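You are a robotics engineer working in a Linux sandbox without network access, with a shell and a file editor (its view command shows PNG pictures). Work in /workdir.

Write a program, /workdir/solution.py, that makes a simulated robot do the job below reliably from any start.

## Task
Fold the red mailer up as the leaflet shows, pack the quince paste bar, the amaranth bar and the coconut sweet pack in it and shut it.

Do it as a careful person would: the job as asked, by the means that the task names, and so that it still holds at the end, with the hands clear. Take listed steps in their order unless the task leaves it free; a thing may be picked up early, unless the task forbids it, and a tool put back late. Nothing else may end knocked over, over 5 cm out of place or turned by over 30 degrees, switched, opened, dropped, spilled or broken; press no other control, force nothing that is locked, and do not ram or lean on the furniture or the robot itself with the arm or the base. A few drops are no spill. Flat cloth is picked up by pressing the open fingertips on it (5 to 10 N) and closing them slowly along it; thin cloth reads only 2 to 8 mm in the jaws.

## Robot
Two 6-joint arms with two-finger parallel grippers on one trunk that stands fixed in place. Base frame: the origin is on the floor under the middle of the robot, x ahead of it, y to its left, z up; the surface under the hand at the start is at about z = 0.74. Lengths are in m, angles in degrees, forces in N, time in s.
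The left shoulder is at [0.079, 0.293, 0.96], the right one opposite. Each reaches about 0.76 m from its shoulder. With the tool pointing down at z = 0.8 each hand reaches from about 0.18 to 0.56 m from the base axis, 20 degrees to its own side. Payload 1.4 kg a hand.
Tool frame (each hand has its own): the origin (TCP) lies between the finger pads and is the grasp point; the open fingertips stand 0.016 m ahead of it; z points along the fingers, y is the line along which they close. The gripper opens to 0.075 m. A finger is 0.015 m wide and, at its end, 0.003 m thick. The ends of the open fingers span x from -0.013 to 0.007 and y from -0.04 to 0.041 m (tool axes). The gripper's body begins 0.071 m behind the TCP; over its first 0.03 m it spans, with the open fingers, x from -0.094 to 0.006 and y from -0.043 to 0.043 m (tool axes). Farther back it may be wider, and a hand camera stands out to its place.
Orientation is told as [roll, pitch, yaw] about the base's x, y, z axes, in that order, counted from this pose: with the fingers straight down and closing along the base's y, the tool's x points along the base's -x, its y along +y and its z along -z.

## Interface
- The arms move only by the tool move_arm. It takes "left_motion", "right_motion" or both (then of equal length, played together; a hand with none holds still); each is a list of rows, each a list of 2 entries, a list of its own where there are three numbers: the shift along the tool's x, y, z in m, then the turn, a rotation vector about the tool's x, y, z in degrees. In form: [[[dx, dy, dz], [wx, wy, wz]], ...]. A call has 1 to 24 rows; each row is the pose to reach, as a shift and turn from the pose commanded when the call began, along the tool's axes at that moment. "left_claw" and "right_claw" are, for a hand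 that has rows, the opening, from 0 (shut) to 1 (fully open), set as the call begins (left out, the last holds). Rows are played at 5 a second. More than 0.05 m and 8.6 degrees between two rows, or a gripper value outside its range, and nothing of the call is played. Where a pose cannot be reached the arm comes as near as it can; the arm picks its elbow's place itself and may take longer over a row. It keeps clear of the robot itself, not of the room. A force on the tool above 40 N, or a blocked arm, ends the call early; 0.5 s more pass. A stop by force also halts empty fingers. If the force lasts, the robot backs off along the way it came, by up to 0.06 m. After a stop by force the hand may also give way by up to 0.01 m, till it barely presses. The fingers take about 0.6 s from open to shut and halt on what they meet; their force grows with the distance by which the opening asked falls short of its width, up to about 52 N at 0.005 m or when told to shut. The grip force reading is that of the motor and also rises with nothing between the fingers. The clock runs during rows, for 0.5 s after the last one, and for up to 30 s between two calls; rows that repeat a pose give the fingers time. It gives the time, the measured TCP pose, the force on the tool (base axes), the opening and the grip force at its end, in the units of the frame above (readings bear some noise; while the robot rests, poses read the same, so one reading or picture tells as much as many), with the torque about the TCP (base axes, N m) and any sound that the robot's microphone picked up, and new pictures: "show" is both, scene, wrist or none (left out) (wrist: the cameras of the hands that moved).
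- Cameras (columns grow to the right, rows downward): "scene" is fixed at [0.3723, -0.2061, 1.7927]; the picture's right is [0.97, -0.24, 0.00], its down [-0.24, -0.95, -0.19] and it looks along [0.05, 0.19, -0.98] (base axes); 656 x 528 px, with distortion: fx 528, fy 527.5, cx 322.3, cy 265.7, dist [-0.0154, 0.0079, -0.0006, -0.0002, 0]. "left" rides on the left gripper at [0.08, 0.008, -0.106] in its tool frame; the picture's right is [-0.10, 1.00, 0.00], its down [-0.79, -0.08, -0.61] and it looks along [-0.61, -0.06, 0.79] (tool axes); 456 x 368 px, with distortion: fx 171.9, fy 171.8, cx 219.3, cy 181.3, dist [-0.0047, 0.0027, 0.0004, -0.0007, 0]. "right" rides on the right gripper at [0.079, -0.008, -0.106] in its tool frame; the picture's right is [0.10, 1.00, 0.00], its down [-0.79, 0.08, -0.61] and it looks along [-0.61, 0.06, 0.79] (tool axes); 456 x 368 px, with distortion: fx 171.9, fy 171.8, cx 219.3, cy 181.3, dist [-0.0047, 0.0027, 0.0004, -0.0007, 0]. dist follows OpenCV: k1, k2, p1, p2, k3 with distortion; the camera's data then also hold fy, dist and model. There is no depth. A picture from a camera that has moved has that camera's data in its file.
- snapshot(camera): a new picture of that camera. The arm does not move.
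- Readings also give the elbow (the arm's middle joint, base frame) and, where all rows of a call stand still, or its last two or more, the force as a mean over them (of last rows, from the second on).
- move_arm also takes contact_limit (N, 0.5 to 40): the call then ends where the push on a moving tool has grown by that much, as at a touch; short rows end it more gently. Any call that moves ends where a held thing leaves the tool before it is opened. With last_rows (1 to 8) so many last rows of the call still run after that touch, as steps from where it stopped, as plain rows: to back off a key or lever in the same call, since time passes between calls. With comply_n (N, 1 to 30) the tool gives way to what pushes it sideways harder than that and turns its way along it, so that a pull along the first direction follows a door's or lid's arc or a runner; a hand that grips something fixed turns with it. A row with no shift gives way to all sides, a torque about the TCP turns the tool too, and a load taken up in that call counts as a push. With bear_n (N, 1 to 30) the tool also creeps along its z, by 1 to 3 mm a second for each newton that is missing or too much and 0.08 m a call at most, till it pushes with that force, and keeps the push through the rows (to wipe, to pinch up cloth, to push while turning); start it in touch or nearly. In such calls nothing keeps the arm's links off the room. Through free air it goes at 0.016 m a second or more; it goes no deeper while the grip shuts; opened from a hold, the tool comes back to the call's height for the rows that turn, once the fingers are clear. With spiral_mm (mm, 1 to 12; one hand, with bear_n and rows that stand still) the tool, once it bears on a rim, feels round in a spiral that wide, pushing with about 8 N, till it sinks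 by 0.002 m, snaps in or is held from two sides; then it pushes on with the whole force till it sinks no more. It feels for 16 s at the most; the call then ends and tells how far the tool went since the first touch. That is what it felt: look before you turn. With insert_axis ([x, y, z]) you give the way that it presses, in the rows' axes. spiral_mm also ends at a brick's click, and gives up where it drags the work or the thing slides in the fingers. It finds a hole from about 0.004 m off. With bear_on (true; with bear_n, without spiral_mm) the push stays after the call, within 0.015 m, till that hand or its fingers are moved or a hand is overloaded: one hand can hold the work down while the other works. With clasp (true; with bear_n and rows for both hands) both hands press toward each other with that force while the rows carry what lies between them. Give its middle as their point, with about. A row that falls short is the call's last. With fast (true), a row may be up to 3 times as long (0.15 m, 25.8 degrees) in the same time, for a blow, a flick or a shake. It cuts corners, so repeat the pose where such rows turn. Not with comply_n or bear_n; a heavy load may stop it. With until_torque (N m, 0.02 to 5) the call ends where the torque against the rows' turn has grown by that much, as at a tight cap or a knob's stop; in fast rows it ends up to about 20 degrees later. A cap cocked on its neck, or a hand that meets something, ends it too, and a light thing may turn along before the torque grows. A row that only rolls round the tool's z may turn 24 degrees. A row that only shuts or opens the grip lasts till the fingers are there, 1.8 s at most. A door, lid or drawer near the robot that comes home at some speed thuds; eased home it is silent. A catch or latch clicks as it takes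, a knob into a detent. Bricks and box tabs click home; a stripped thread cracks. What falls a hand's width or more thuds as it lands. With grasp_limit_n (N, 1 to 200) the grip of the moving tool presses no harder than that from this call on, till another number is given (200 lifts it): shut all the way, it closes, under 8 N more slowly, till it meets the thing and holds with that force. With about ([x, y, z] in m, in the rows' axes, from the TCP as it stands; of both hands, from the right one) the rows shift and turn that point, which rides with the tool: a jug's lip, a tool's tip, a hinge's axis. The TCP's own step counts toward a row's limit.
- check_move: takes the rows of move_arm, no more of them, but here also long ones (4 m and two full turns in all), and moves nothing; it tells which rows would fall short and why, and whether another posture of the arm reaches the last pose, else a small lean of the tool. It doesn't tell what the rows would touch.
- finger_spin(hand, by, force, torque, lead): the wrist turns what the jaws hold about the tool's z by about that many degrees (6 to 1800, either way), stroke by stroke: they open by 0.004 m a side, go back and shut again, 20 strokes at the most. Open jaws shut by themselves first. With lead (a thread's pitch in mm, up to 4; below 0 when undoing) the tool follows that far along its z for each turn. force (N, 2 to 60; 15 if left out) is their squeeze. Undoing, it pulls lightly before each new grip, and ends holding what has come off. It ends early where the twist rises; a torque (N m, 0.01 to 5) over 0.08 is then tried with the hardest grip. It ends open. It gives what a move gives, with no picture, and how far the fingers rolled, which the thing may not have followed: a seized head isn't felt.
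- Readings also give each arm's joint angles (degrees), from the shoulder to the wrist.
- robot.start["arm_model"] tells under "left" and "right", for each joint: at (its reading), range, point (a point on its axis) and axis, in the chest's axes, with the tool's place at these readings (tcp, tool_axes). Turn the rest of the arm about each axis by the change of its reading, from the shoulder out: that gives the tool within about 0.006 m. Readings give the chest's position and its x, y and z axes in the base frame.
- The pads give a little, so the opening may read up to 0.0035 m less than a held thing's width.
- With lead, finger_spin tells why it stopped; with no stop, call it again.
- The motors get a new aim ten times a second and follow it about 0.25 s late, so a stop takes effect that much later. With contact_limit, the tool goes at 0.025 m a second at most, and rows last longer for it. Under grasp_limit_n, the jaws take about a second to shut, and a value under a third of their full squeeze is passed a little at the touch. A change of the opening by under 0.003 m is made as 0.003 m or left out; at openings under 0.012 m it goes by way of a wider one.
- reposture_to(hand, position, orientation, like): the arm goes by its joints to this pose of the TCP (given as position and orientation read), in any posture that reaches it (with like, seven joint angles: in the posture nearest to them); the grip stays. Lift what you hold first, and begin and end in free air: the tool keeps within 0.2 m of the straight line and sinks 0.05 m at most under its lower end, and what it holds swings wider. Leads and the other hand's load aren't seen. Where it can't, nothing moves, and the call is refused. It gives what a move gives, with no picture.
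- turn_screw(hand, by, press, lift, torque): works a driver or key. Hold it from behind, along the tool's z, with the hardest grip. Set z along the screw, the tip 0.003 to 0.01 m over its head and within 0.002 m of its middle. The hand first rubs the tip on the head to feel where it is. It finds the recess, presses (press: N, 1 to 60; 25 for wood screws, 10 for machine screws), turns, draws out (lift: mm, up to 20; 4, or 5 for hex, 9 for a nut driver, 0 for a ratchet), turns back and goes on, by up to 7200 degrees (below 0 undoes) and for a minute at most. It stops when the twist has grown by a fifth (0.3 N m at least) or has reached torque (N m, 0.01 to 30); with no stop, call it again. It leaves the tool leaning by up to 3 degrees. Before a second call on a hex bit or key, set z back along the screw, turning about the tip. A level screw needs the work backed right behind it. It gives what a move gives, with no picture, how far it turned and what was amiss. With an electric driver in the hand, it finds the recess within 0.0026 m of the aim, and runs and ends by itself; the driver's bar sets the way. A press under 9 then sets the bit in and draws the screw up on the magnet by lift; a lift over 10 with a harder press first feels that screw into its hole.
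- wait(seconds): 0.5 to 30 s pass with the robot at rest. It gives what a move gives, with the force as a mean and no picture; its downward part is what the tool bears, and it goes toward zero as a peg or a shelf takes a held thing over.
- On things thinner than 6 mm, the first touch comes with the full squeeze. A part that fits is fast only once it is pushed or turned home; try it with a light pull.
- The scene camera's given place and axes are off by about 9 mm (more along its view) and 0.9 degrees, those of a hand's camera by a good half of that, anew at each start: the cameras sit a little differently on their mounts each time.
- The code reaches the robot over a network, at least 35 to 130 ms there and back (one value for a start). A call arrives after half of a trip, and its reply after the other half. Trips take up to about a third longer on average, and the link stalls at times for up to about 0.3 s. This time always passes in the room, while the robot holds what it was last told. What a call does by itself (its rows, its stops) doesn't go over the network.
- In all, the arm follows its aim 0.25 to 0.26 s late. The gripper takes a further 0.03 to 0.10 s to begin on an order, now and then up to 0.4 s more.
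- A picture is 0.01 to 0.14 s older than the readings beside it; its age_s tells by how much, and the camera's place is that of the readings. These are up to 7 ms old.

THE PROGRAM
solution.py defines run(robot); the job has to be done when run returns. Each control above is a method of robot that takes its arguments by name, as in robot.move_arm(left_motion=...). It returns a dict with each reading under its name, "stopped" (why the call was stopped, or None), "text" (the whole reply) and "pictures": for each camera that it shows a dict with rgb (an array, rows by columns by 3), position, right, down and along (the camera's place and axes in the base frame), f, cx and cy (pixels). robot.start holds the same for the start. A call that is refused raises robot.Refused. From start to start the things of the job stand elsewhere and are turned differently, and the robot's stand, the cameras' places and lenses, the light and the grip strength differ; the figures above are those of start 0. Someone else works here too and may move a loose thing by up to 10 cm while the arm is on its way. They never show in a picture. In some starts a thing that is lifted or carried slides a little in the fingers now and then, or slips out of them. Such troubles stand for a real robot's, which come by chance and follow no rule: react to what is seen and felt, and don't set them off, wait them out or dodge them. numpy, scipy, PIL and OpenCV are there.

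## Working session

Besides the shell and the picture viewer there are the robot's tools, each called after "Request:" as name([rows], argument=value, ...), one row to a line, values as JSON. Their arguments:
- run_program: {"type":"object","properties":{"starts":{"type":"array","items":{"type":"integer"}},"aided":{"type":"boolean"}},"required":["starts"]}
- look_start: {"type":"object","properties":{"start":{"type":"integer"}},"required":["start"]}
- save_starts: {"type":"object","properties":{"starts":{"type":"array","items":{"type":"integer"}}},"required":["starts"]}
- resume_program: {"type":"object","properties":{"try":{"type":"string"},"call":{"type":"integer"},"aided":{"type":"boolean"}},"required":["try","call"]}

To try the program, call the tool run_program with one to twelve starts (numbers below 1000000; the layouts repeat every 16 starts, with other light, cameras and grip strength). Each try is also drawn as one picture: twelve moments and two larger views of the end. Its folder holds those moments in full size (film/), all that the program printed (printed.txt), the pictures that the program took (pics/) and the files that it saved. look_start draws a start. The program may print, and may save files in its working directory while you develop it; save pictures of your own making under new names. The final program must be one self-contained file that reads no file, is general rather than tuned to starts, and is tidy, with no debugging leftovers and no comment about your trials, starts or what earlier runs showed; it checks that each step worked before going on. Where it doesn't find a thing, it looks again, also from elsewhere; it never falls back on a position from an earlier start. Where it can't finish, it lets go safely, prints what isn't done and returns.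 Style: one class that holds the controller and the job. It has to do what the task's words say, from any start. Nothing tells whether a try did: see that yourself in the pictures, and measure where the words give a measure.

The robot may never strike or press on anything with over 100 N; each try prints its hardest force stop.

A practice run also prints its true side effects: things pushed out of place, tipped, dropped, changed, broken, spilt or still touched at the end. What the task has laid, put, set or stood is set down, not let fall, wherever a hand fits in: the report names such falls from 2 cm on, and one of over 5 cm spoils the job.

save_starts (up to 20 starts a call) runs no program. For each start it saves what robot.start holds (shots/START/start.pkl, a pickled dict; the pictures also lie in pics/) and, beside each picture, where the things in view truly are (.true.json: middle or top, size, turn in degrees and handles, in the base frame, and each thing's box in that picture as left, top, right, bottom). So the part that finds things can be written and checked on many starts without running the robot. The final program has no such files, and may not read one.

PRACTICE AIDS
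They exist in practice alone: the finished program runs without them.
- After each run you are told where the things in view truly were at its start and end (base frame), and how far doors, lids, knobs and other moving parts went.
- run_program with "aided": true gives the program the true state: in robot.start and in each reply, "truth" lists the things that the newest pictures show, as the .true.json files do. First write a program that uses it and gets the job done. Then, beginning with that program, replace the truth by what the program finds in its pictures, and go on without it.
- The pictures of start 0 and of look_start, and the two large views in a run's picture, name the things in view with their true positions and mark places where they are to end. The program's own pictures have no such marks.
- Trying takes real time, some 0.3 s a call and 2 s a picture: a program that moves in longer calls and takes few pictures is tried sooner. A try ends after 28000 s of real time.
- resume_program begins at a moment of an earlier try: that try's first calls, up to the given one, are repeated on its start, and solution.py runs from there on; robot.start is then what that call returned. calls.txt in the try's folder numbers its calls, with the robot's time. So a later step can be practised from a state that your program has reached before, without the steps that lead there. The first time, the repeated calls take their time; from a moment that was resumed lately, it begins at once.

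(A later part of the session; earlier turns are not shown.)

View /tmp/v.png

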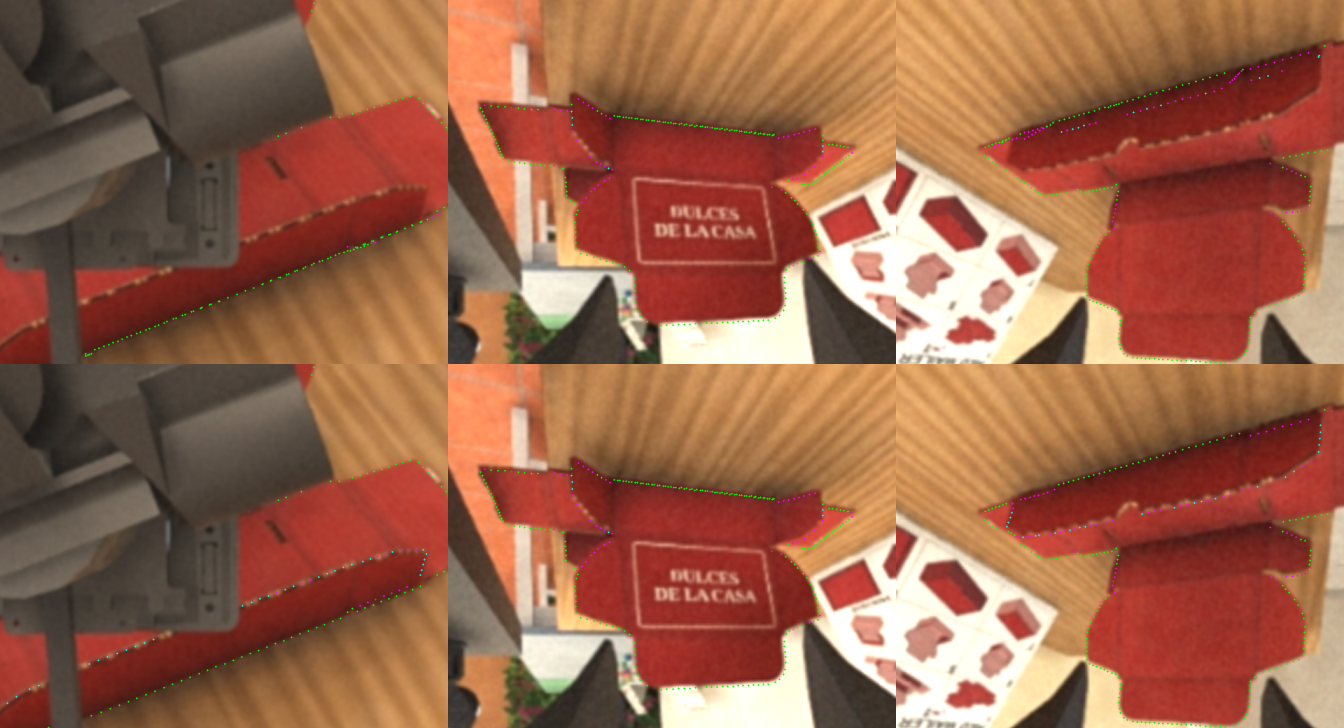

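```bash
cd /workdir; wc -l dev/*.py; cat dev/job.py
```

```text
   135 dev/aid.py
    61 dev/bot.py
    81 dev/bot2.py
    42 dev/bot3.py
    22 dev/boxstat.py
    26 dev/build.py
    38 dev/chk.py
   160 dev/control.py
    90 dev/core.py
    44 dev/dry.py
     9 dev/edget.py
   143 dev/eyes.py
    91 dev/geo.py
    29 dev/geo0.py
    17 dev/he.py
    30 dev/he2.py
    12 dev/inbox.py
   609 dev/job.py
    17 dev/jtest.py
    31 dev/k2.py
    35 dev/kin.py
    14 dev/lookstat.py
     9 dev/outl.py
    18 dev/rect.py
    30 dev/rep.py
    20 dev/resid.py
   413 dev/sight.py
     4 dev/stub.py
    23 dev/swdata.py
    12 dev/swshow.py
    23 dev/swstat.py
    35 dev/templ.py
    64 dev/vis.py
  2387 total
from eyes import *

PRESS_SPOTS = np.array([(u, v, 0.) for u, v in [(0, -80), (0, 0), (0, 90), (0, 170), (0, 250)] + [
    (s * u, v) for s in (1, -1) for u, v in [(185, 0), (110, 0), (70, -80), (70, 90), (85, 185)]]])
INLAND = cv2.erode(np.uint8(CHART >= 0), np.ones((41, 41)), borderValue=0)
SLOTS = dict(zip(SWEETS, (52, -52, 0)))
SIDE_FOLDED = {'outer': 90, 'top': 80, 'inner': 100, 'front ear': 90, 'back ear': 90}
OTHER = dict(zip(HANDS, HANDS[::-1]))


def upright(hand, p):
    """A pose with the fingers down, or as near to that as the reach allows."""
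    toward, far = bearing(hand, p)
    return p, tool(180, min(40., max(0., far - 400) / 4), toward)


class Job(Eyes):
    def stroke(self, course, spots):
        """The poses of both hands, as far as they can follow a course from these two spots and stay on the card."""
        poses = []
        for (R, t), (lagging, origin) in course:
            tips = spots @ R.T + t
            cells = np.clip((((tips - origin) @ lagging)[:, :2] + (230, 125)) * 2, 0, (919, 839)).astype(int)
            pair = {h: upright(h, p) for h, p in zip(HANDS, tips)}
            if (tips[0, 1] - tips[1, 1] < 130 or tips[:, 0].min() < max(self.edge + 25, 240) or not INLAND[cells[:, 1], cells[:, 0]].all()
                    or any(self.joints(h, pose)[1] < 6 for h, pose in pair.items())):
                break
            poses.append(pair)
        return poses

    def slide(self, shift, turn):
        """Slides the flat blank under two pressing hands. They slip on it, so they go farther than it is to go."""
        centre, now = self.centroid(), figures(self.box)[2]
        far = np.linalg.norm(shift)

        def pose(k, slip):
            R = rot('z', now + k * (turn + slip * (.7 * turn + np.clip(2 * turn, -9, 9))))
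            return R, centre + k * (shift + slip * (.4 * shift + min(far, 8) * unit(shift))) - R @ CENTROID
        course = [(pose(k, 1), pose(k, 0)) for k in np.linspace(0, 1, int(far / 16 + abs(turn) / 4.5) + 4)]
        pairs = [np.array([a, b]) for a in PRESS_SPOTS for b in PRESS_SPOTS if 190 < np.linalg.norm(a - b) < 340]
        poses = max((self.stroke(course, pair) for pair in pairs), key=lambda P: len(P) and
                    len(P) - max(bearing(h, pair[h][0])[1] for pair in P for h in HANDS) / 500);print('stroke',len(poses),len(course),shift.round(),round(turn))
        if len(poses) < 2:
            raise RuntimeError('the hands cannot reach the flat mailer')
        self.swing({h: (p + 70 * UP, R) for h, (p, R) in poses[0].items()}, dict.fromkeys(HANDS, 0))
        self.move({h: [(p + 14 * UP, R)] for h, (p, R) in poses[0].items()})
        self.move({h: [self.aim(h)] for h in HANDS}, hold=12, bear_n=4);self.show('left','down');self.show('right','down')
        for hand in HANDS:
            self.touched(hand, CARD)
        self.sent = {h: self.reading(h) for h in HANDS}
        low = {h: self.where(h)[0][2] - 1.5 for h in HANDS}
        self.move({h: [(pair[h][0] + low[h] * UP, pair[h][1]) for pair in poses[1:]] for h in HANDS}, hold=2, bear_n=4)
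        self.sent = {h: self.reading(h) for h in HANDS}
        self.move({h: [(self.aim(h)[0] + 70 * UP, self.aim(h)[1])] for h in HANDS})

    def lay_out(self):
        """Brings the flat blank in front of the robot, its lid to one side."""
        for _ in range(12):
            views = self.rest()
            self.box = placed(*find_blank(views)[0]);self.compare('flat')
            shift, turn = (self.station, 0, 0) - self.centroid(), wrap(-2 * figures(self.box)[2]) / 2
            if np.linalg.norm(shift) < 22 and abs(turn) < 8:
                return
            self.slide(shift, turn * (np.linalg.norm(shift) < 90))
        raise RuntimeError('the flat mailer could not be slid into place')

    def nip(self, hand, edge, out, camera):
        """Starts a flat flap: one finger hooks its edge, the other bears on the card inside the crease, and the hand rolls."""
        inward = -heading(out)

        def pose(tilt, reach, z):
            return finger(np.array([*edge, z]) + reach * inward, tool(camera, tilt, out), inward, 75)
        self.reach({hand: pose(-3.5, 69, 45)}, {hand: 75})
        self.go(hand, pose(-3.5, 69, 12))
        self.go(hand, pose(-3.5, 69, 1), pose(-3.5, 84, 1), pose(-3.5, 80, -10), step=10)
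        self.show(hand,'press')
        self.go(hand, pose(-3.5, 82, -10), claw=0, hold=2, grasp_limit_n=12)
        self.show(hand,'shut')
        self.go(hand, *[pose(t, 86 + t * .2, -11 - t * .2) for t in (4, 11, 18, 25, 32)])
        self.show(hand,'rolled')
        p, R = self.local(*self.where(hand))
        self.go(hand, (p + 25 * UP, R), pose(-3.5, 69, 40), claw=75, grasp_limit_n=200)

    def start_flaps(self, fore, aft):
        for hand, name, v in ((fore, 'front', -117), (aft, 'tuck', 284)):
            if self.bend[name] < 7:
                self.nip(hand, (30 * SIDE[fore], v), math.copysign(90, v), 90 + 90 * SIDE[fore])

    def on(self, panel, u, v, **bent):
        """A point of a panel in the box's frame, with the creases as last seen but for those given."""
        R, t = panel_frames(dict(self.bend, **bent), (np.eye(3), np.zeros(3)))[panel]
        return R @ [u, v, 0] + t

    def astray(self):
        """How far the box has to be shifted and turned to stand before the robot, its lid away."""
        return (self.station, 0, 0) - self.box[1], wrap(self.facing - figures(self.box)[2])

    def squared(self):
        shift, turn = self.astray()
        return np.linalg.norm(shift / (14, 25, 1)) < 1 and abs(turn) < 6

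    def carry(self):
        """Takes the box by its front wall and slides it to its place."""
        (shift, turn), now = self.astray(), figures(self.box)[2]
        course = [(rot('z', now + k * turn), self.box[1] + k * shift) for k in np.linspace(0, 1, 11)]

        def follow(hand, p, R):
            rooms = [self.joints(hand, (B @ p + t, B @ R))[1] for B, t in course]
            return next((k for k, room in enumerate(rooms) if room < 4), len(rooms)), R[2, 2] < -.99, min(rooms)
        grips = [(h, np.array([u, -59 - 36 * math.sin(math.radians(tilt)), 38]), tool(camera, tilt, 90))
                 for h in HANDS for u in (-40, 40) for camera in (0, 180) for tilt in (15, 0, -12)]
        hand, p, R = max(grips, key=lambda grip: follow(*grip))
        steps, over = follow(hand, p, R)[0], self.on('front', p[0], -117)
        if steps < 2:
            raise RuntimeError('the front wall is out of reach')
        if self.local(*self.aim(hand))[0][1] > 120:
            self.reach({hand: ([p[0], 170, 275], R)}, {hand: 36})
            self.go(hand, ([p[0], -40, 268], R), (over + 50 * UP, R), step=45)
        else:
            self.reach({hand: (over + 50 * UP, R)}, {hand: 36})
        self.go(hand, (over + 20 * UP, R), ((over + p) / 2 * (1, 1, 0) + 38 * UP, R))
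        self.go(hand, (p, R), claw=0, hold=4, grasp_limit_n=25);self.show(hand,'pinched')
        self.move({hand: [(B @ p + t, B @ R) for B, t in course[1:steps]]}, hold=1)
        self.box = course[steps - 1];self.show(hand,'turned')
        self.go(hand, (p, R), (over + 50 * UP, R), claw=50, grasp_limit_n=200, step=20)
        if steps < 7:
            self.go(hand, ([p[0], -60, 268], R), step=45)

    def raise_back(self, fore, aft):
        camera, behind = 90 + 90 * SIDE[fore], heading(90)
        holder = tool(camera, 43, 90)

        def lifter(v, z, tilt=55, opening=75):
            return finger([0, v, z], tool(camera, tilt, -90), behind, opening)
< truncated lines 220-420 >
...   def fold_tuck(self, hand):
        s, lean = SIDE[hand], self.bend['back'] + self.bend['lid'] - 90

        def at(tuck, back=0, press=0):
            R = rot('x', lean + tuck) @ self.inward(hand, 68)
            return self.on('tuck', s * 52, 250, tuck=tuck) - back * R[:, 2] - press * UP, R
        now = self.bend['tuck']
        self.reach({hand: at(now, 90)}, {hand: 40})
        self.go(hand, at(now))
        self.go(hand, at(now), claw=0, hold=3);self.show(hand,'pinch')
        fold = [at(a, 0, 14) for a in np.arange(now, 108, 7.5)]
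        fold = [pose for pose in fold if self.joints(hand, self.world(*pose))[1] > 3]
        self.go(hand, *fold, hold=8, turn=8);self.show(hand,'top')
        self.go(hand, at(75, 0, 8), at(52));self.show(hand,'back')
        self.go(hand, at(52), at(52), at(52, 90), claw=26)

    def best_grip(self, name, leans=(35,), rolls=(0,), skews=(0, 14, -14)):
        """The hand and the pose that take a sweet across its width most squarely, or None if none is within reach."""
        x, y, yaw = self.sweets[name]
        hand, grips = HANDS[int(y < 0)], []
        for skew, end, lean, roll in itertools.product(skews, (0, 180), leans, rolls):
            camera = yaw + skew + end
            p, R = np.array([x, y, 7 + .55 * abs(roll)]), spin(roll * heading(camera)) @ tool(camera, lean, camera + 180)
            room = min(self.joints(hand, (p + z * UP, R))[1] for z in (0, 40))
            if room > 3 and min(trunk_gap(p + z * UP, R) for z in (0, 40, 75)) > 15:
                grips.append((abs(skew) + abs(lean - 35) / 3 + 4 * abs(roll) - min(room, 25) / 4, hand, p, R))
        return min(grips, key=lambda grip: grip[0])[1:] if grips else None

    def take(self, name, **ways):
        """Goes for a sweet, looks again from above it and grips it. Gives the grip, or None if the sweet has to be sought anew."""
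        hand, p, R = self.best_grip(name, **ways)
        self.swing({hand: (p + 75 * UP, R)}, {hand: 75}, hold=8)
        found = self.spot([self.view(hand)], name, near=p) and self.best_grip(name, **ways);self.compare(name)
        if found and found[0] == hand and np.linalg.norm(found[1] - p) < 25 and np.linalg.norm(unspin(found[2] @ R.T)) < 30:
            _, p, R = found
            self.move({hand: [(p + 32 * UP, R)]})
            if self.move({hand: [(p, R)]}, step=8, hold=1, contact_limit=12):
                self.grip(hand, 0, limit=5, hold=6);self.show(hand,'gripped')
                if self.holding(hand):
                    return found
            self.grip(hand, 75)
            self.shift(hand, 75 * UP)
        return None

    def holding(self, hand):
        return 36 < self.opening(hand) < 52

    def free_spot(self, name):
        """A bare place for a sweet beside the work, or None."""
        x, y, own = CELL_X, CELL_Y, self.sweets[name]
        free = cv2.blur(np.float32(self.bare | (np.hypot(x - own[0], y - own[1]) < 60)), (29, 25)) > .93
        free &= (x > max(self.edge + 75, 320)) & (x < 520) & (y * np.sign(own[1]) > 375) & (np.abs(y) < 560)
        for other in self.sweets.values():
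            if other is not None and other is not own:
                free &= np.hypot((x - other[0]) / 125, (y - other[1]) / 100) > 1
        cost = np.where(free, np.hypot(x - 420, 2 * np.abs(y) - 760), np.inf)
        return np.array([x.flat[cost.argmin()], y.flat[cost.argmin()], 0]) if free.any() else None

    def deliver(self, grip, way, landing):
        """Carries a gripped sweet along a way and sets it down. If the way is barred, it goes back to where it lay."""
        hand, p, R = grip
        try:
            arrived = self.move({hand: [(p + 36 * UP, R), *way]}, step=40, hold=1)
        except self.troubles:
            arrived = False
        if self.holding(hand):
            if not arrived:
                way, landing = [(p + max(36, self.aim(hand)[0][2]) * UP, R)], (p, R)
                self.move({hand: way})
            self.move({hand: [landing]}, step=20, hold=2);self.show(hand,'down')
            self.grip(hand, self.opening(hand) + 8)
            self.move({hand: way[:-3:-1]}, step=40)

    def set_aside(self, name):
        """Puts a sweet where it is out of the way and easy to take."""
        ways = dict(leans=(35, 20, 0, 42, -20), rolls=(0, 8, -8), skews=(0, 14, -14, 28, -28))
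        spot = self.free_spot(name)
        grip = spot is not None and self.best_grip(name, **ways) and self.take(name, **ways)
        if grip:
            hand, p, R = grip
            p, R = spot + p * UP, rot('z', 90 - math.degrees(math.atan2(R[1, 1], R[0, 1]))) @ R
            self.deliver(grip, [(p + 36 * UP, R)], (p, R))
            self.shift(hand, 40 * UP)

    def clear_room(self, names, margin=350):
        """Sets those sweets aside that are in the way or hard to take, one after another."""
        for _ in range(len(names) + 3):
            views = self.peer_aside()
            self.bare = chart_bare(views)
            for name in names:
                self.spot(views, name) or self.seek(name);self.compare(name)
            awkward = [name for name in names if (abs(self.sweets[name][1]) < margin or not self.best_grip(name))
                       and self.free_spot(name) is not None]
            if not awkward:
                return
            for name in {self.sweets[name][1] > 0: name for name in awkward}.values():
                self.set_aside(name)

    def within(self, u, v, turn, above=0):
        """The pose (table frame) of a hand that holds a sweet in the box, leaning clear of the lid and the nearer side."""
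        roll = rot('y', np.clip(-u / 5, -11, 11))
        return self.world((u, v, 13) + above * roll @ UP, roll @ rot('z', turn) @ tool(270, 35, 90))

    def pack(self, name):
        if self.sweets[name] is None or not self.best_grip(name):
            self.clear_room([name], 200)
        grip = self.best_grip(name) and self.take(name)
        if grip:
            s, slot, self.sweets[name] = SIDE[grip[0]], self.slot(name), None
            p, R = self.within(*slot)
            way = [(self.box[0] @ q + self.box[1], R) for q in ((s * 260, -10, 45), (s * 190, -5, 93))]
            self.deliver(grip, way + [self.within(*slot, 80)], (p, R))

    def slot(self, name):
        """A sweet's place in the box, as (u, v, turn). The last one goes midway between the others."""
        others = [self.packed[other][0] for other in SWEETS[:2] if other in self.packed]
        return np.array([SLOTS[name] or (np.mean(others) if len(others) == 2 else 0), 6., 0])

    def stowed(self, name):
        """Whether a sweet is in the box, and notes where it lies."""
        found = self.boxed(name)
        if found:
            self.packed[name] = found
        return bool(found)

    def seated(self, name):
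        """Whether a sweet in the box leaves room for the others and for the flaps of the lid, as far as can be seen."""
        return not self.stowed(name) or (np.abs(self.packed[name] - self.slot(name)) < (8, 12, 8)).all()

    def reseat(self, name):
        """Takes a sweet that lies amiss in the box again and puts it in its place."""
        (u, v, turn), slot = self.packed[name], self.slot(name)
        if abs(u) > 57:
            return self.nudge(name)
        hand, turn = HANDS[int((turn if abs(turn) > 20 else u) > 0)], np.clip(turn, -70, 70)
        outside = self.box[0] @ (SIDE[hand] * 190, -5, 100) + self.box[1], self.within(*slot)[1]
        self.swing({hand: outside}, {hand: 60})
        self.move({hand: [self.within(u, v, turn, 85), self.within(u, v, turn, 36)]})
        self.move({hand: [self.within(u, v, turn)]}, step=8, hold=1, contact_limit=8)
        self.grip(hand, 0, limit=5, hold=6);self.show(hand,'on')
        if self.holding(hand):
            self.move({hand: [self.within(u, v, turn, 26), self.within(*slot, 26), self.within(*slot)]}, step=15, hold=2)
        self.grip(hand, max(52, self.opening(hand) + 8));self.show(hand,'slid')
        self.move({hand: [(self.aim(hand)[0] + 85 * UP, self.aim(hand)[1]), outside]}, step=40)

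    def clear_of_flaps(self, name):
        """Whether a sweet in the box leaves room for the wings and the tuck flap, as far as can be seen."""
        if not self.stowed(name):
            return True
        u, v, turn = self.packed[name]
        corners = SWEET_CORNERS @ rot('z', 90 + turn).T + (u, v, 0)
        return np.abs(corners[:, 0]).max() < 84.5 and corners[:, 1].min() > -49

    def nudge(self, name):
        """Draws a sweet to its place under the fingertips, while the other hand keeps the box from following."""
        start, goal = np.array(self.packed[name][:2]), self.slot(name)[:2]
        hand = HANDS[int(start[0] > 0)]
        s, other, goal = SIDE[hand], OTHER[hand], goal + 11 * unit(goal - start)
        outside, stop = ((s * 190, -25, 100), self.local(*self.within(*start, 0))[1]), self.inward(other, 55)
        self.reach({other: ([-s * 160, 0, 50], stop), hand: outside}, dict.fromkeys(HANDS, 0))
        self.go(other, ([-s * 103, 0, 20], stop))
        self.move({hand: [self.within(start[0], -25, 0, 85), self.within(*start, 0, 36)]})
        self.move({hand: [self.within(*start, 0)]}, step=8, contact_limit=4);self.show(hand,'on')
        z = self.local(*self.where(hand))[0][2] - 17
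        self.move({hand: [self.within(*start, 0, z), self.within(*goal, 0, z)]}, step=6, hold=1);self.show(hand,'slid')
        self.move({hand: [self.within(*(goal - 8 * unit(goal - start)), 0, 36), self.within(goal[0], -25, 0, 85)]})
        self.both({hand: [outside], other: [([-s * 160, 0, 50], stop)]})

    def withdraw(self):
        """Lets go and lifts the hands clear, the one that holds the box steady last."""
        for hand in sorted(HANDS, key=self.opening, reverse=True):
            self.grip(hand, self.opening(hand) + 30 * (self.opening(hand) > 1))
            if trunk_gap(*self.aim(hand)) < 30:
                self.shift(hand, 50 * heading(0))
            p, R = self.aim(hand)
            if p[2] < 200:
                self.move({hand: [(p - 25 * R[:, 2], R), (p - 25 * R[:, 2] + 80 * UP, R)]})

    def achieve(self, what, done, step, expected, tries=3):
        """Takes a step and looks at the outcome, till that is as it should be."""
        for _ in range(tries):
            if done():
                return
            try:
                step()
            except self.troubles as trouble:
                print(f'While trying to {what}: {trouble}.')
                self.withdraw()
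            try:
                self.look(**expected)
            except self.troubles:
                self.withdraw()
                self.look(**expected)
            if not done() and any(angle > 20 for angle in expected.values()):
                self.look_again(expected)
        if not done():
            raise RuntimeError(f'could not {what}')

    def bent(self, least, *creases):
        return lambda: all(self.bend[name] > least for name in creases)

    def prepare(self):
        self.edge = find_edge(self.calibrate())
        self.station = max(388., self.edge + 70)
        self.clear_room(SWEETS)
        self.lay_out()
        self.calibrate()
        self.rest(())

    def make_walls(self):
        fore, aft = HANDS[::-1] if abs(figures(self.box)[2]) < 90 else HANDS
        self.achieve('start the flaps', self.bent(7, 'front', 'tuck'), lambda: self.start_flaps(fore, aft), {'front': 10, 'tuck': 10}, 10)
        self.achieve('raise the back wall', self.bent(82, 'back'), lambda: self.raise_back(fore, aft),
                     {'back': 92, 'lid': -12, 'left back ear': -44, 'right back ear': -44})
        self.achieve('raise the front wall', self.bent(68, 'front'), lambda: self.raise_front(fore, aft), {'front': 78})

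    def square(self, facing=-90., nearer=0.):
        self.facing, self.station = facing, max(388. - nearer, self.edge + 70 - nearer * .7)
        self.achieve('set the box straight', self.squared, self.carry, {})

    def make_ears(self):
        for hand in HANDS[::-1]:
            ears = f'{hand} front ear', f'{hand} back ear'
            self.square()
            self.achieve(f'fold the {hand} ears in', self.bent(60, *ears), lambda: self.fold_ears(hand, OTHER[hand]), dict.fromkeys(ears, 76))

    def make_sides(self):
        for hand in HANDS[::-1]:
            self.square()
            self.clicks = 0
            self.achieve(f'lock the {hand} side', lambda: f'{hand} inner' in self.locked, lambda: self.fold_side(hand),
                         {f'{hand} outer': 48, f'{hand} top': 45, f'{hand} inner': 35})

    def fill(self):
        for name in SWEETS:
            self.achieve(f'pack the {name}', lambda: self.stowed(name), lambda: self.pack(name), {}, 5);print(self.boxed(name) and np.round(self.boxed(name)),self.inside())
            with contextlib.suppress(RuntimeError):
                self.achieve(f'straighten the {name}', lambda: self.seated(name), lambda: self.reseat(name), {}, 4)

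    def make_lid(self):
        for hand in HANDS[::-1] * 2:
            wing, opposite = f'{hand} wing', f'{OTHER[hand]} wing'
            if self.bend[wing] <= 84:
                self.square()
                self.achieve(f'fold the {wing}', self.bent(84, wing), lambda: self.fold_wing(hand, OTHER[hand]),
                             {wing: 88, opposite: self.bend[opposite]})
        self.achieve('fold the tuck flap', self.bent(36, 'tuck'), lambda: self.fold_tuck('right'), {'tuck': 44})

    def close(self):
        def lower():
            for name in SWEETS:
                with contextlib.suppress(RuntimeError):
                    self.achieve(f'draw the {name} clear of the flaps', lambda: self.clear_of_flaps(name), lambda: self.nudge(name), {}, 2)
            self.make_lid()
            self.square(-78., 14.)
            self.lower_lid('right')
        self.achieve('lower the lid', self.bent(25, 'lid'), lower, {'lid': 38, 'left wing': 88, 'right wing': 88})
        self.achieve('tuck the flap in', self.bent(64, 'lid'), lambda: self.shut('right', 'left'), {'lid': 76, 'tuck': 100})
        self.achieve('press the lid home', self.bent(86, 'lid'), lambda: self.press_home('right'), {'lid': 91, 'tuck': 89})

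    def work(self):
        stages = {'lay the things out': self.prepare, 'raise the walls': self.make_walls, 'fold the ears in': self.make_ears,
                  'lock the sides': self.make_sides, 'pack the sweets': self.fill, 'fold the wings and the tuck flap': self.make_lid,
                  'shut the lid': self.close}
        for name in list(stages):
            try:
                stages[name]()
            except self.troubles as trouble:
                print(f'Stopped: {trouble}. Not done: {"; ".join(stages)}.')
                with contextlib.suppress(*self.troubles):
                    self.withdraw()
                    self.rest(())
                return
            del stages[name]
        print('The mailer is folded, packed and shut.')
```

```bash
cd /workdir; cat dev/eyes.py
```

```text
from control import *

CENTROID = np.array([0, 55., 0])
MIDDLE = np.array([400., 0, 0])
TOUR = (((270, -360, 190), 70), ((240, -130, 300), 70), ((250, -220, 190), -40), ((500, -200, 200), -10))


class Eyes(Core):
    def view(self, camera):
        view = make_view(self.note(self.robot.snapshot(camera=camera))['pictures'][camera], self.gains[camera])
        view.update(camera=camera, joints=camera in HANDS and inverse(camera, *self.reading(camera))[0])
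        view['R'], view['t'] = camera_pose(self.rig, view)
        self.gains[camera] = view['gain']
        return view

    def peer(self, eye, target, twist=0., cameras=CAMERAS):
        """Opens the hands, takes the right one's camera to `eye` and the left one's opposite, and gives the pictures."""
        poses = {h: glance(np.multiply(eye, (1, SIDE[h], 1)), target[h] if isinstance(target, dict) else target, twist * SIDE[h])
                 for h in HANDS}
        self.swing(poses, dict.fromkeys(HANDS, 75), hold=2)
        self.resync()
        return [self.view(camera) for camera in cameras]

    def rest(self, cameras=CAMERAS):
        return self.peer((235, -365, 245), MIDDLE + 50 * UP, cameras=cameras)

    def peer_aside(self, x=430):
        return self.peer((260, -330, 290), {h: (x, -SIDE[h] * 400, 0) for h in HANDS})

    def adjust(self, views=()):
        """Fits the errors of the arms and the cameras, and the flat blank's pose, to pictures of it and to touches.
        Tells whether most of the pictures agree."""
        def misfit(x):
            Rb, tb = placed(*x[36:])
            out = [self.rig_weight @ (x[:36] - self.rig), (x[36:] - figures(self.box)) / 100]
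            for view, R, t, weight in seen:
                Rc, tc = camera_pose(x[:36], view)
                out.append(weight @ np.r_[Rb @ t + tb - tc, unspin(Rb @ R @ Rc.T)])
            for hand, q, opening, height in self.touches:
                p, R = true_pose(x, hand, q)
                out.append([p[2] - np.abs(R[2, :2]) @ (6.5, 3 + opening / 2) - height])
            return np.concatenate(out)
        x = np.r_[self.rig, figures(self.box)]
        for reaches in ((16, 12, 9, 6, 4, 3, 2.5), (6, 4, 3, 2.5, 2.5)):
            box, seen = placed(*x[36:]), []
            for view in views:
                view['R'], view['t'] = camera_pose(x[:36], view)
                if reaches[0] > 6:
                    aim_view(view, outlines(self.bend, box))
                fit = fit_model([view], self.bend, box, [0] * 6, {}, [[25, 25, 25, 5, 5, 5]], reaches)
                if fit['found'].sum() > 30 and fit['found'].mean() > .6:
                    spread = fit['spread'][6:, 6:] * .2 + np.diag([.3] * 3 + [.01] * 3) * (view['camera'] != 'scene')
                    seen.append((view, box[0].T @ view['R'], box[0].T @ (view['t'] - box[1]), np.linalg.inv(np.linalg.cholesky(spread))))
            result = least_squares(misfit, x, loss='soft_l1', f_scale=1.5, x_scale=np.r_[RIG_SLACK, 5, 5, 1], ftol=1e-4, max_nfev=25)
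            x = result.x
        errors = np.linalg.norm(result.fun[39:39 + 6 * len(seen)].reshape(-1, 6), axis=1);self.dbg=(errors,result.fun[39+6*len(seen):])
        agreed = (errors < 8).sum() >= .7 * len(views)
        if agreed:
            self.rig, self.box, self.touches = x[:36], placed(*x[36:]), []
            self.rig_weight = np.linalg.inv(np.linalg.cholesky(np.linalg.inv(result.jac.T @ result.jac)[:36, :36]))
            for hand in HANDS:
                self.offset[hand], self.stand[hand] = arm_errors(self.rig, hand)[:2]
        for view in views:
            view['R'], view['t'] = camera_pose(self.rig, view)
        return agreed

    def touched(self, hand, height):
        """Notes that a fingertip now rests on something this high."""
        self.touches.append((hand, inverse(hand, *self.reading(hand))[0], self.opening(hand), height))

    def centroid(self):
        return self.box[0] @ CENTROID + self.box[1]

    def calibrate(self):
        """Finds the flat blank and looks at it from all round, to learn where the hands and cameras truly are."""
        for _ in range(3):
            views = self.rest()
            self.box = placed(*find_blank(views)[0])
            for eye, twist in TOUR:
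                views += self.peer(eye, (self.centroid() + MIDDLE) / 2, twist, HANDS)
            if self.adjust(views):
                return views
        raise RuntimeError('the flat mailer was not found')

    def spot(self, views, name, near=None):
        """Notes where the pictures show a sweet on the table, near a place if one is given. Tells whether they do."""
        area = (CELL_X > self.edge) & (CELL_X < self.edge + 470)
        if near is not None:
            area &= np.hypot(CELL_X - near[0], CELL_Y - near[1]) < 130
        self.sweets[name] = find_sweet(views, name, area)
        return self.sweets[name] is not None

    def seek(self, name):
        """Looks round the table for a sweet."""
        for look in (self.peer_aside, self.rest, lambda: self.peer((400, -200, 260), MIDDLE + (150, 0, 0)), lambda: self.peer_aside(300)):
            if self.spot(look(), name):
                return
        raise RuntimeError(f'the {name} was not found')

    def boxed(self, name):
        """Where the last pictures show a sweet in the box, as (u, v, its turn from lying along v), or None."""
        x, y, yaw = figures(self.box)
        found = find_sweet([through_opening(view, self.bend, self.box) for view in self.views], name,
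                           np.hypot(CELL_X - x, CELL_Y - y) < 85, boxed=True)
        return None if found is None else (*self.local(found * (1, 1, 0), np.eye(3))[0][:2], wrap(2 * (found[2] - yaw - 90)) / 2)

    def look(self, **expected):
        """Finds the box's pose and the angles of its creases, of which those named may have been turned as given."""
        self.views = self.peer((330, -305, 110), self.box[1] + 60 * UP, cameras=HANDS) if expected.get('lid', 0) > 60 else []
        self.views += self.rest()
        if not self.judge(self.views, expected) and not self.look_again(expected):
            raise RuntimeError('the mailer was not recognised')

    def look_again(self, expected):
        """Adds pictures from above to the last ones and judges anew."""
        self.views += self.peer((260, -120, 360), MIDDLE + 50 * UP, 90, HANDS)
        self.rest(())
        return self.judge(self.views, expected)

    def judge(self, views, expected):
        """Fits the model to pictures from several first guesses and keeps the best fit. Tells whether it is a good one."""
        expected = {name: angle for name, angle in expected.items() if name not in self.locked}
        slacks = {name: 10 if name in expected else 4 for name, angle in self.bend.items()
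                  if (abs(angle) > 3 or name in expected) and name not in self.locked}
        free = [name for name in expected if not any(part in name for part in ('top', 'inner'))]
        hoped = dict(self.bend, **expected)

        def fitted(angles, box):
            fit = fit_model([dict(view) for view in views], angles, box, [10, 10, 0, 0, 0, 4], slacks, [[.7] * 3 + [.15] * 3] * len(views))
            return dict(fit, score=silhouette(views, fit['angles'], fit['box']) + 4 * fit['support'])
        fits = [fitted(hoped, self.box)] + [fitted(*rough_fit(views, angles, self.box, free)) for angles in (hoped, self.bend)]
        best = max(fits, key=lambda fit: fit['score']);self.fits=fits
        if best['found'].mean() < .7:
            x, y, yaw = figures(self.box)
            places = [placed(x + dx, y + dy, yaw + turn) for dx in range(-120, 121, 30) for dy in range(-120, 121, 30) for turn in (-30, 0, 30)]
            for angles in (hoped, self.bend):
                fits.append(fitted(*rough_fit(views, angles, max(places, key=lambda box: silhouette(views, angles, box)), free)))
            best = max(fits, key=lambda fit: fit['score'])
        self.fit=best
        if best['found'].mean() < .55:
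            return False
        self.bend, self.box = best['angles'], best['box']
        return True
```

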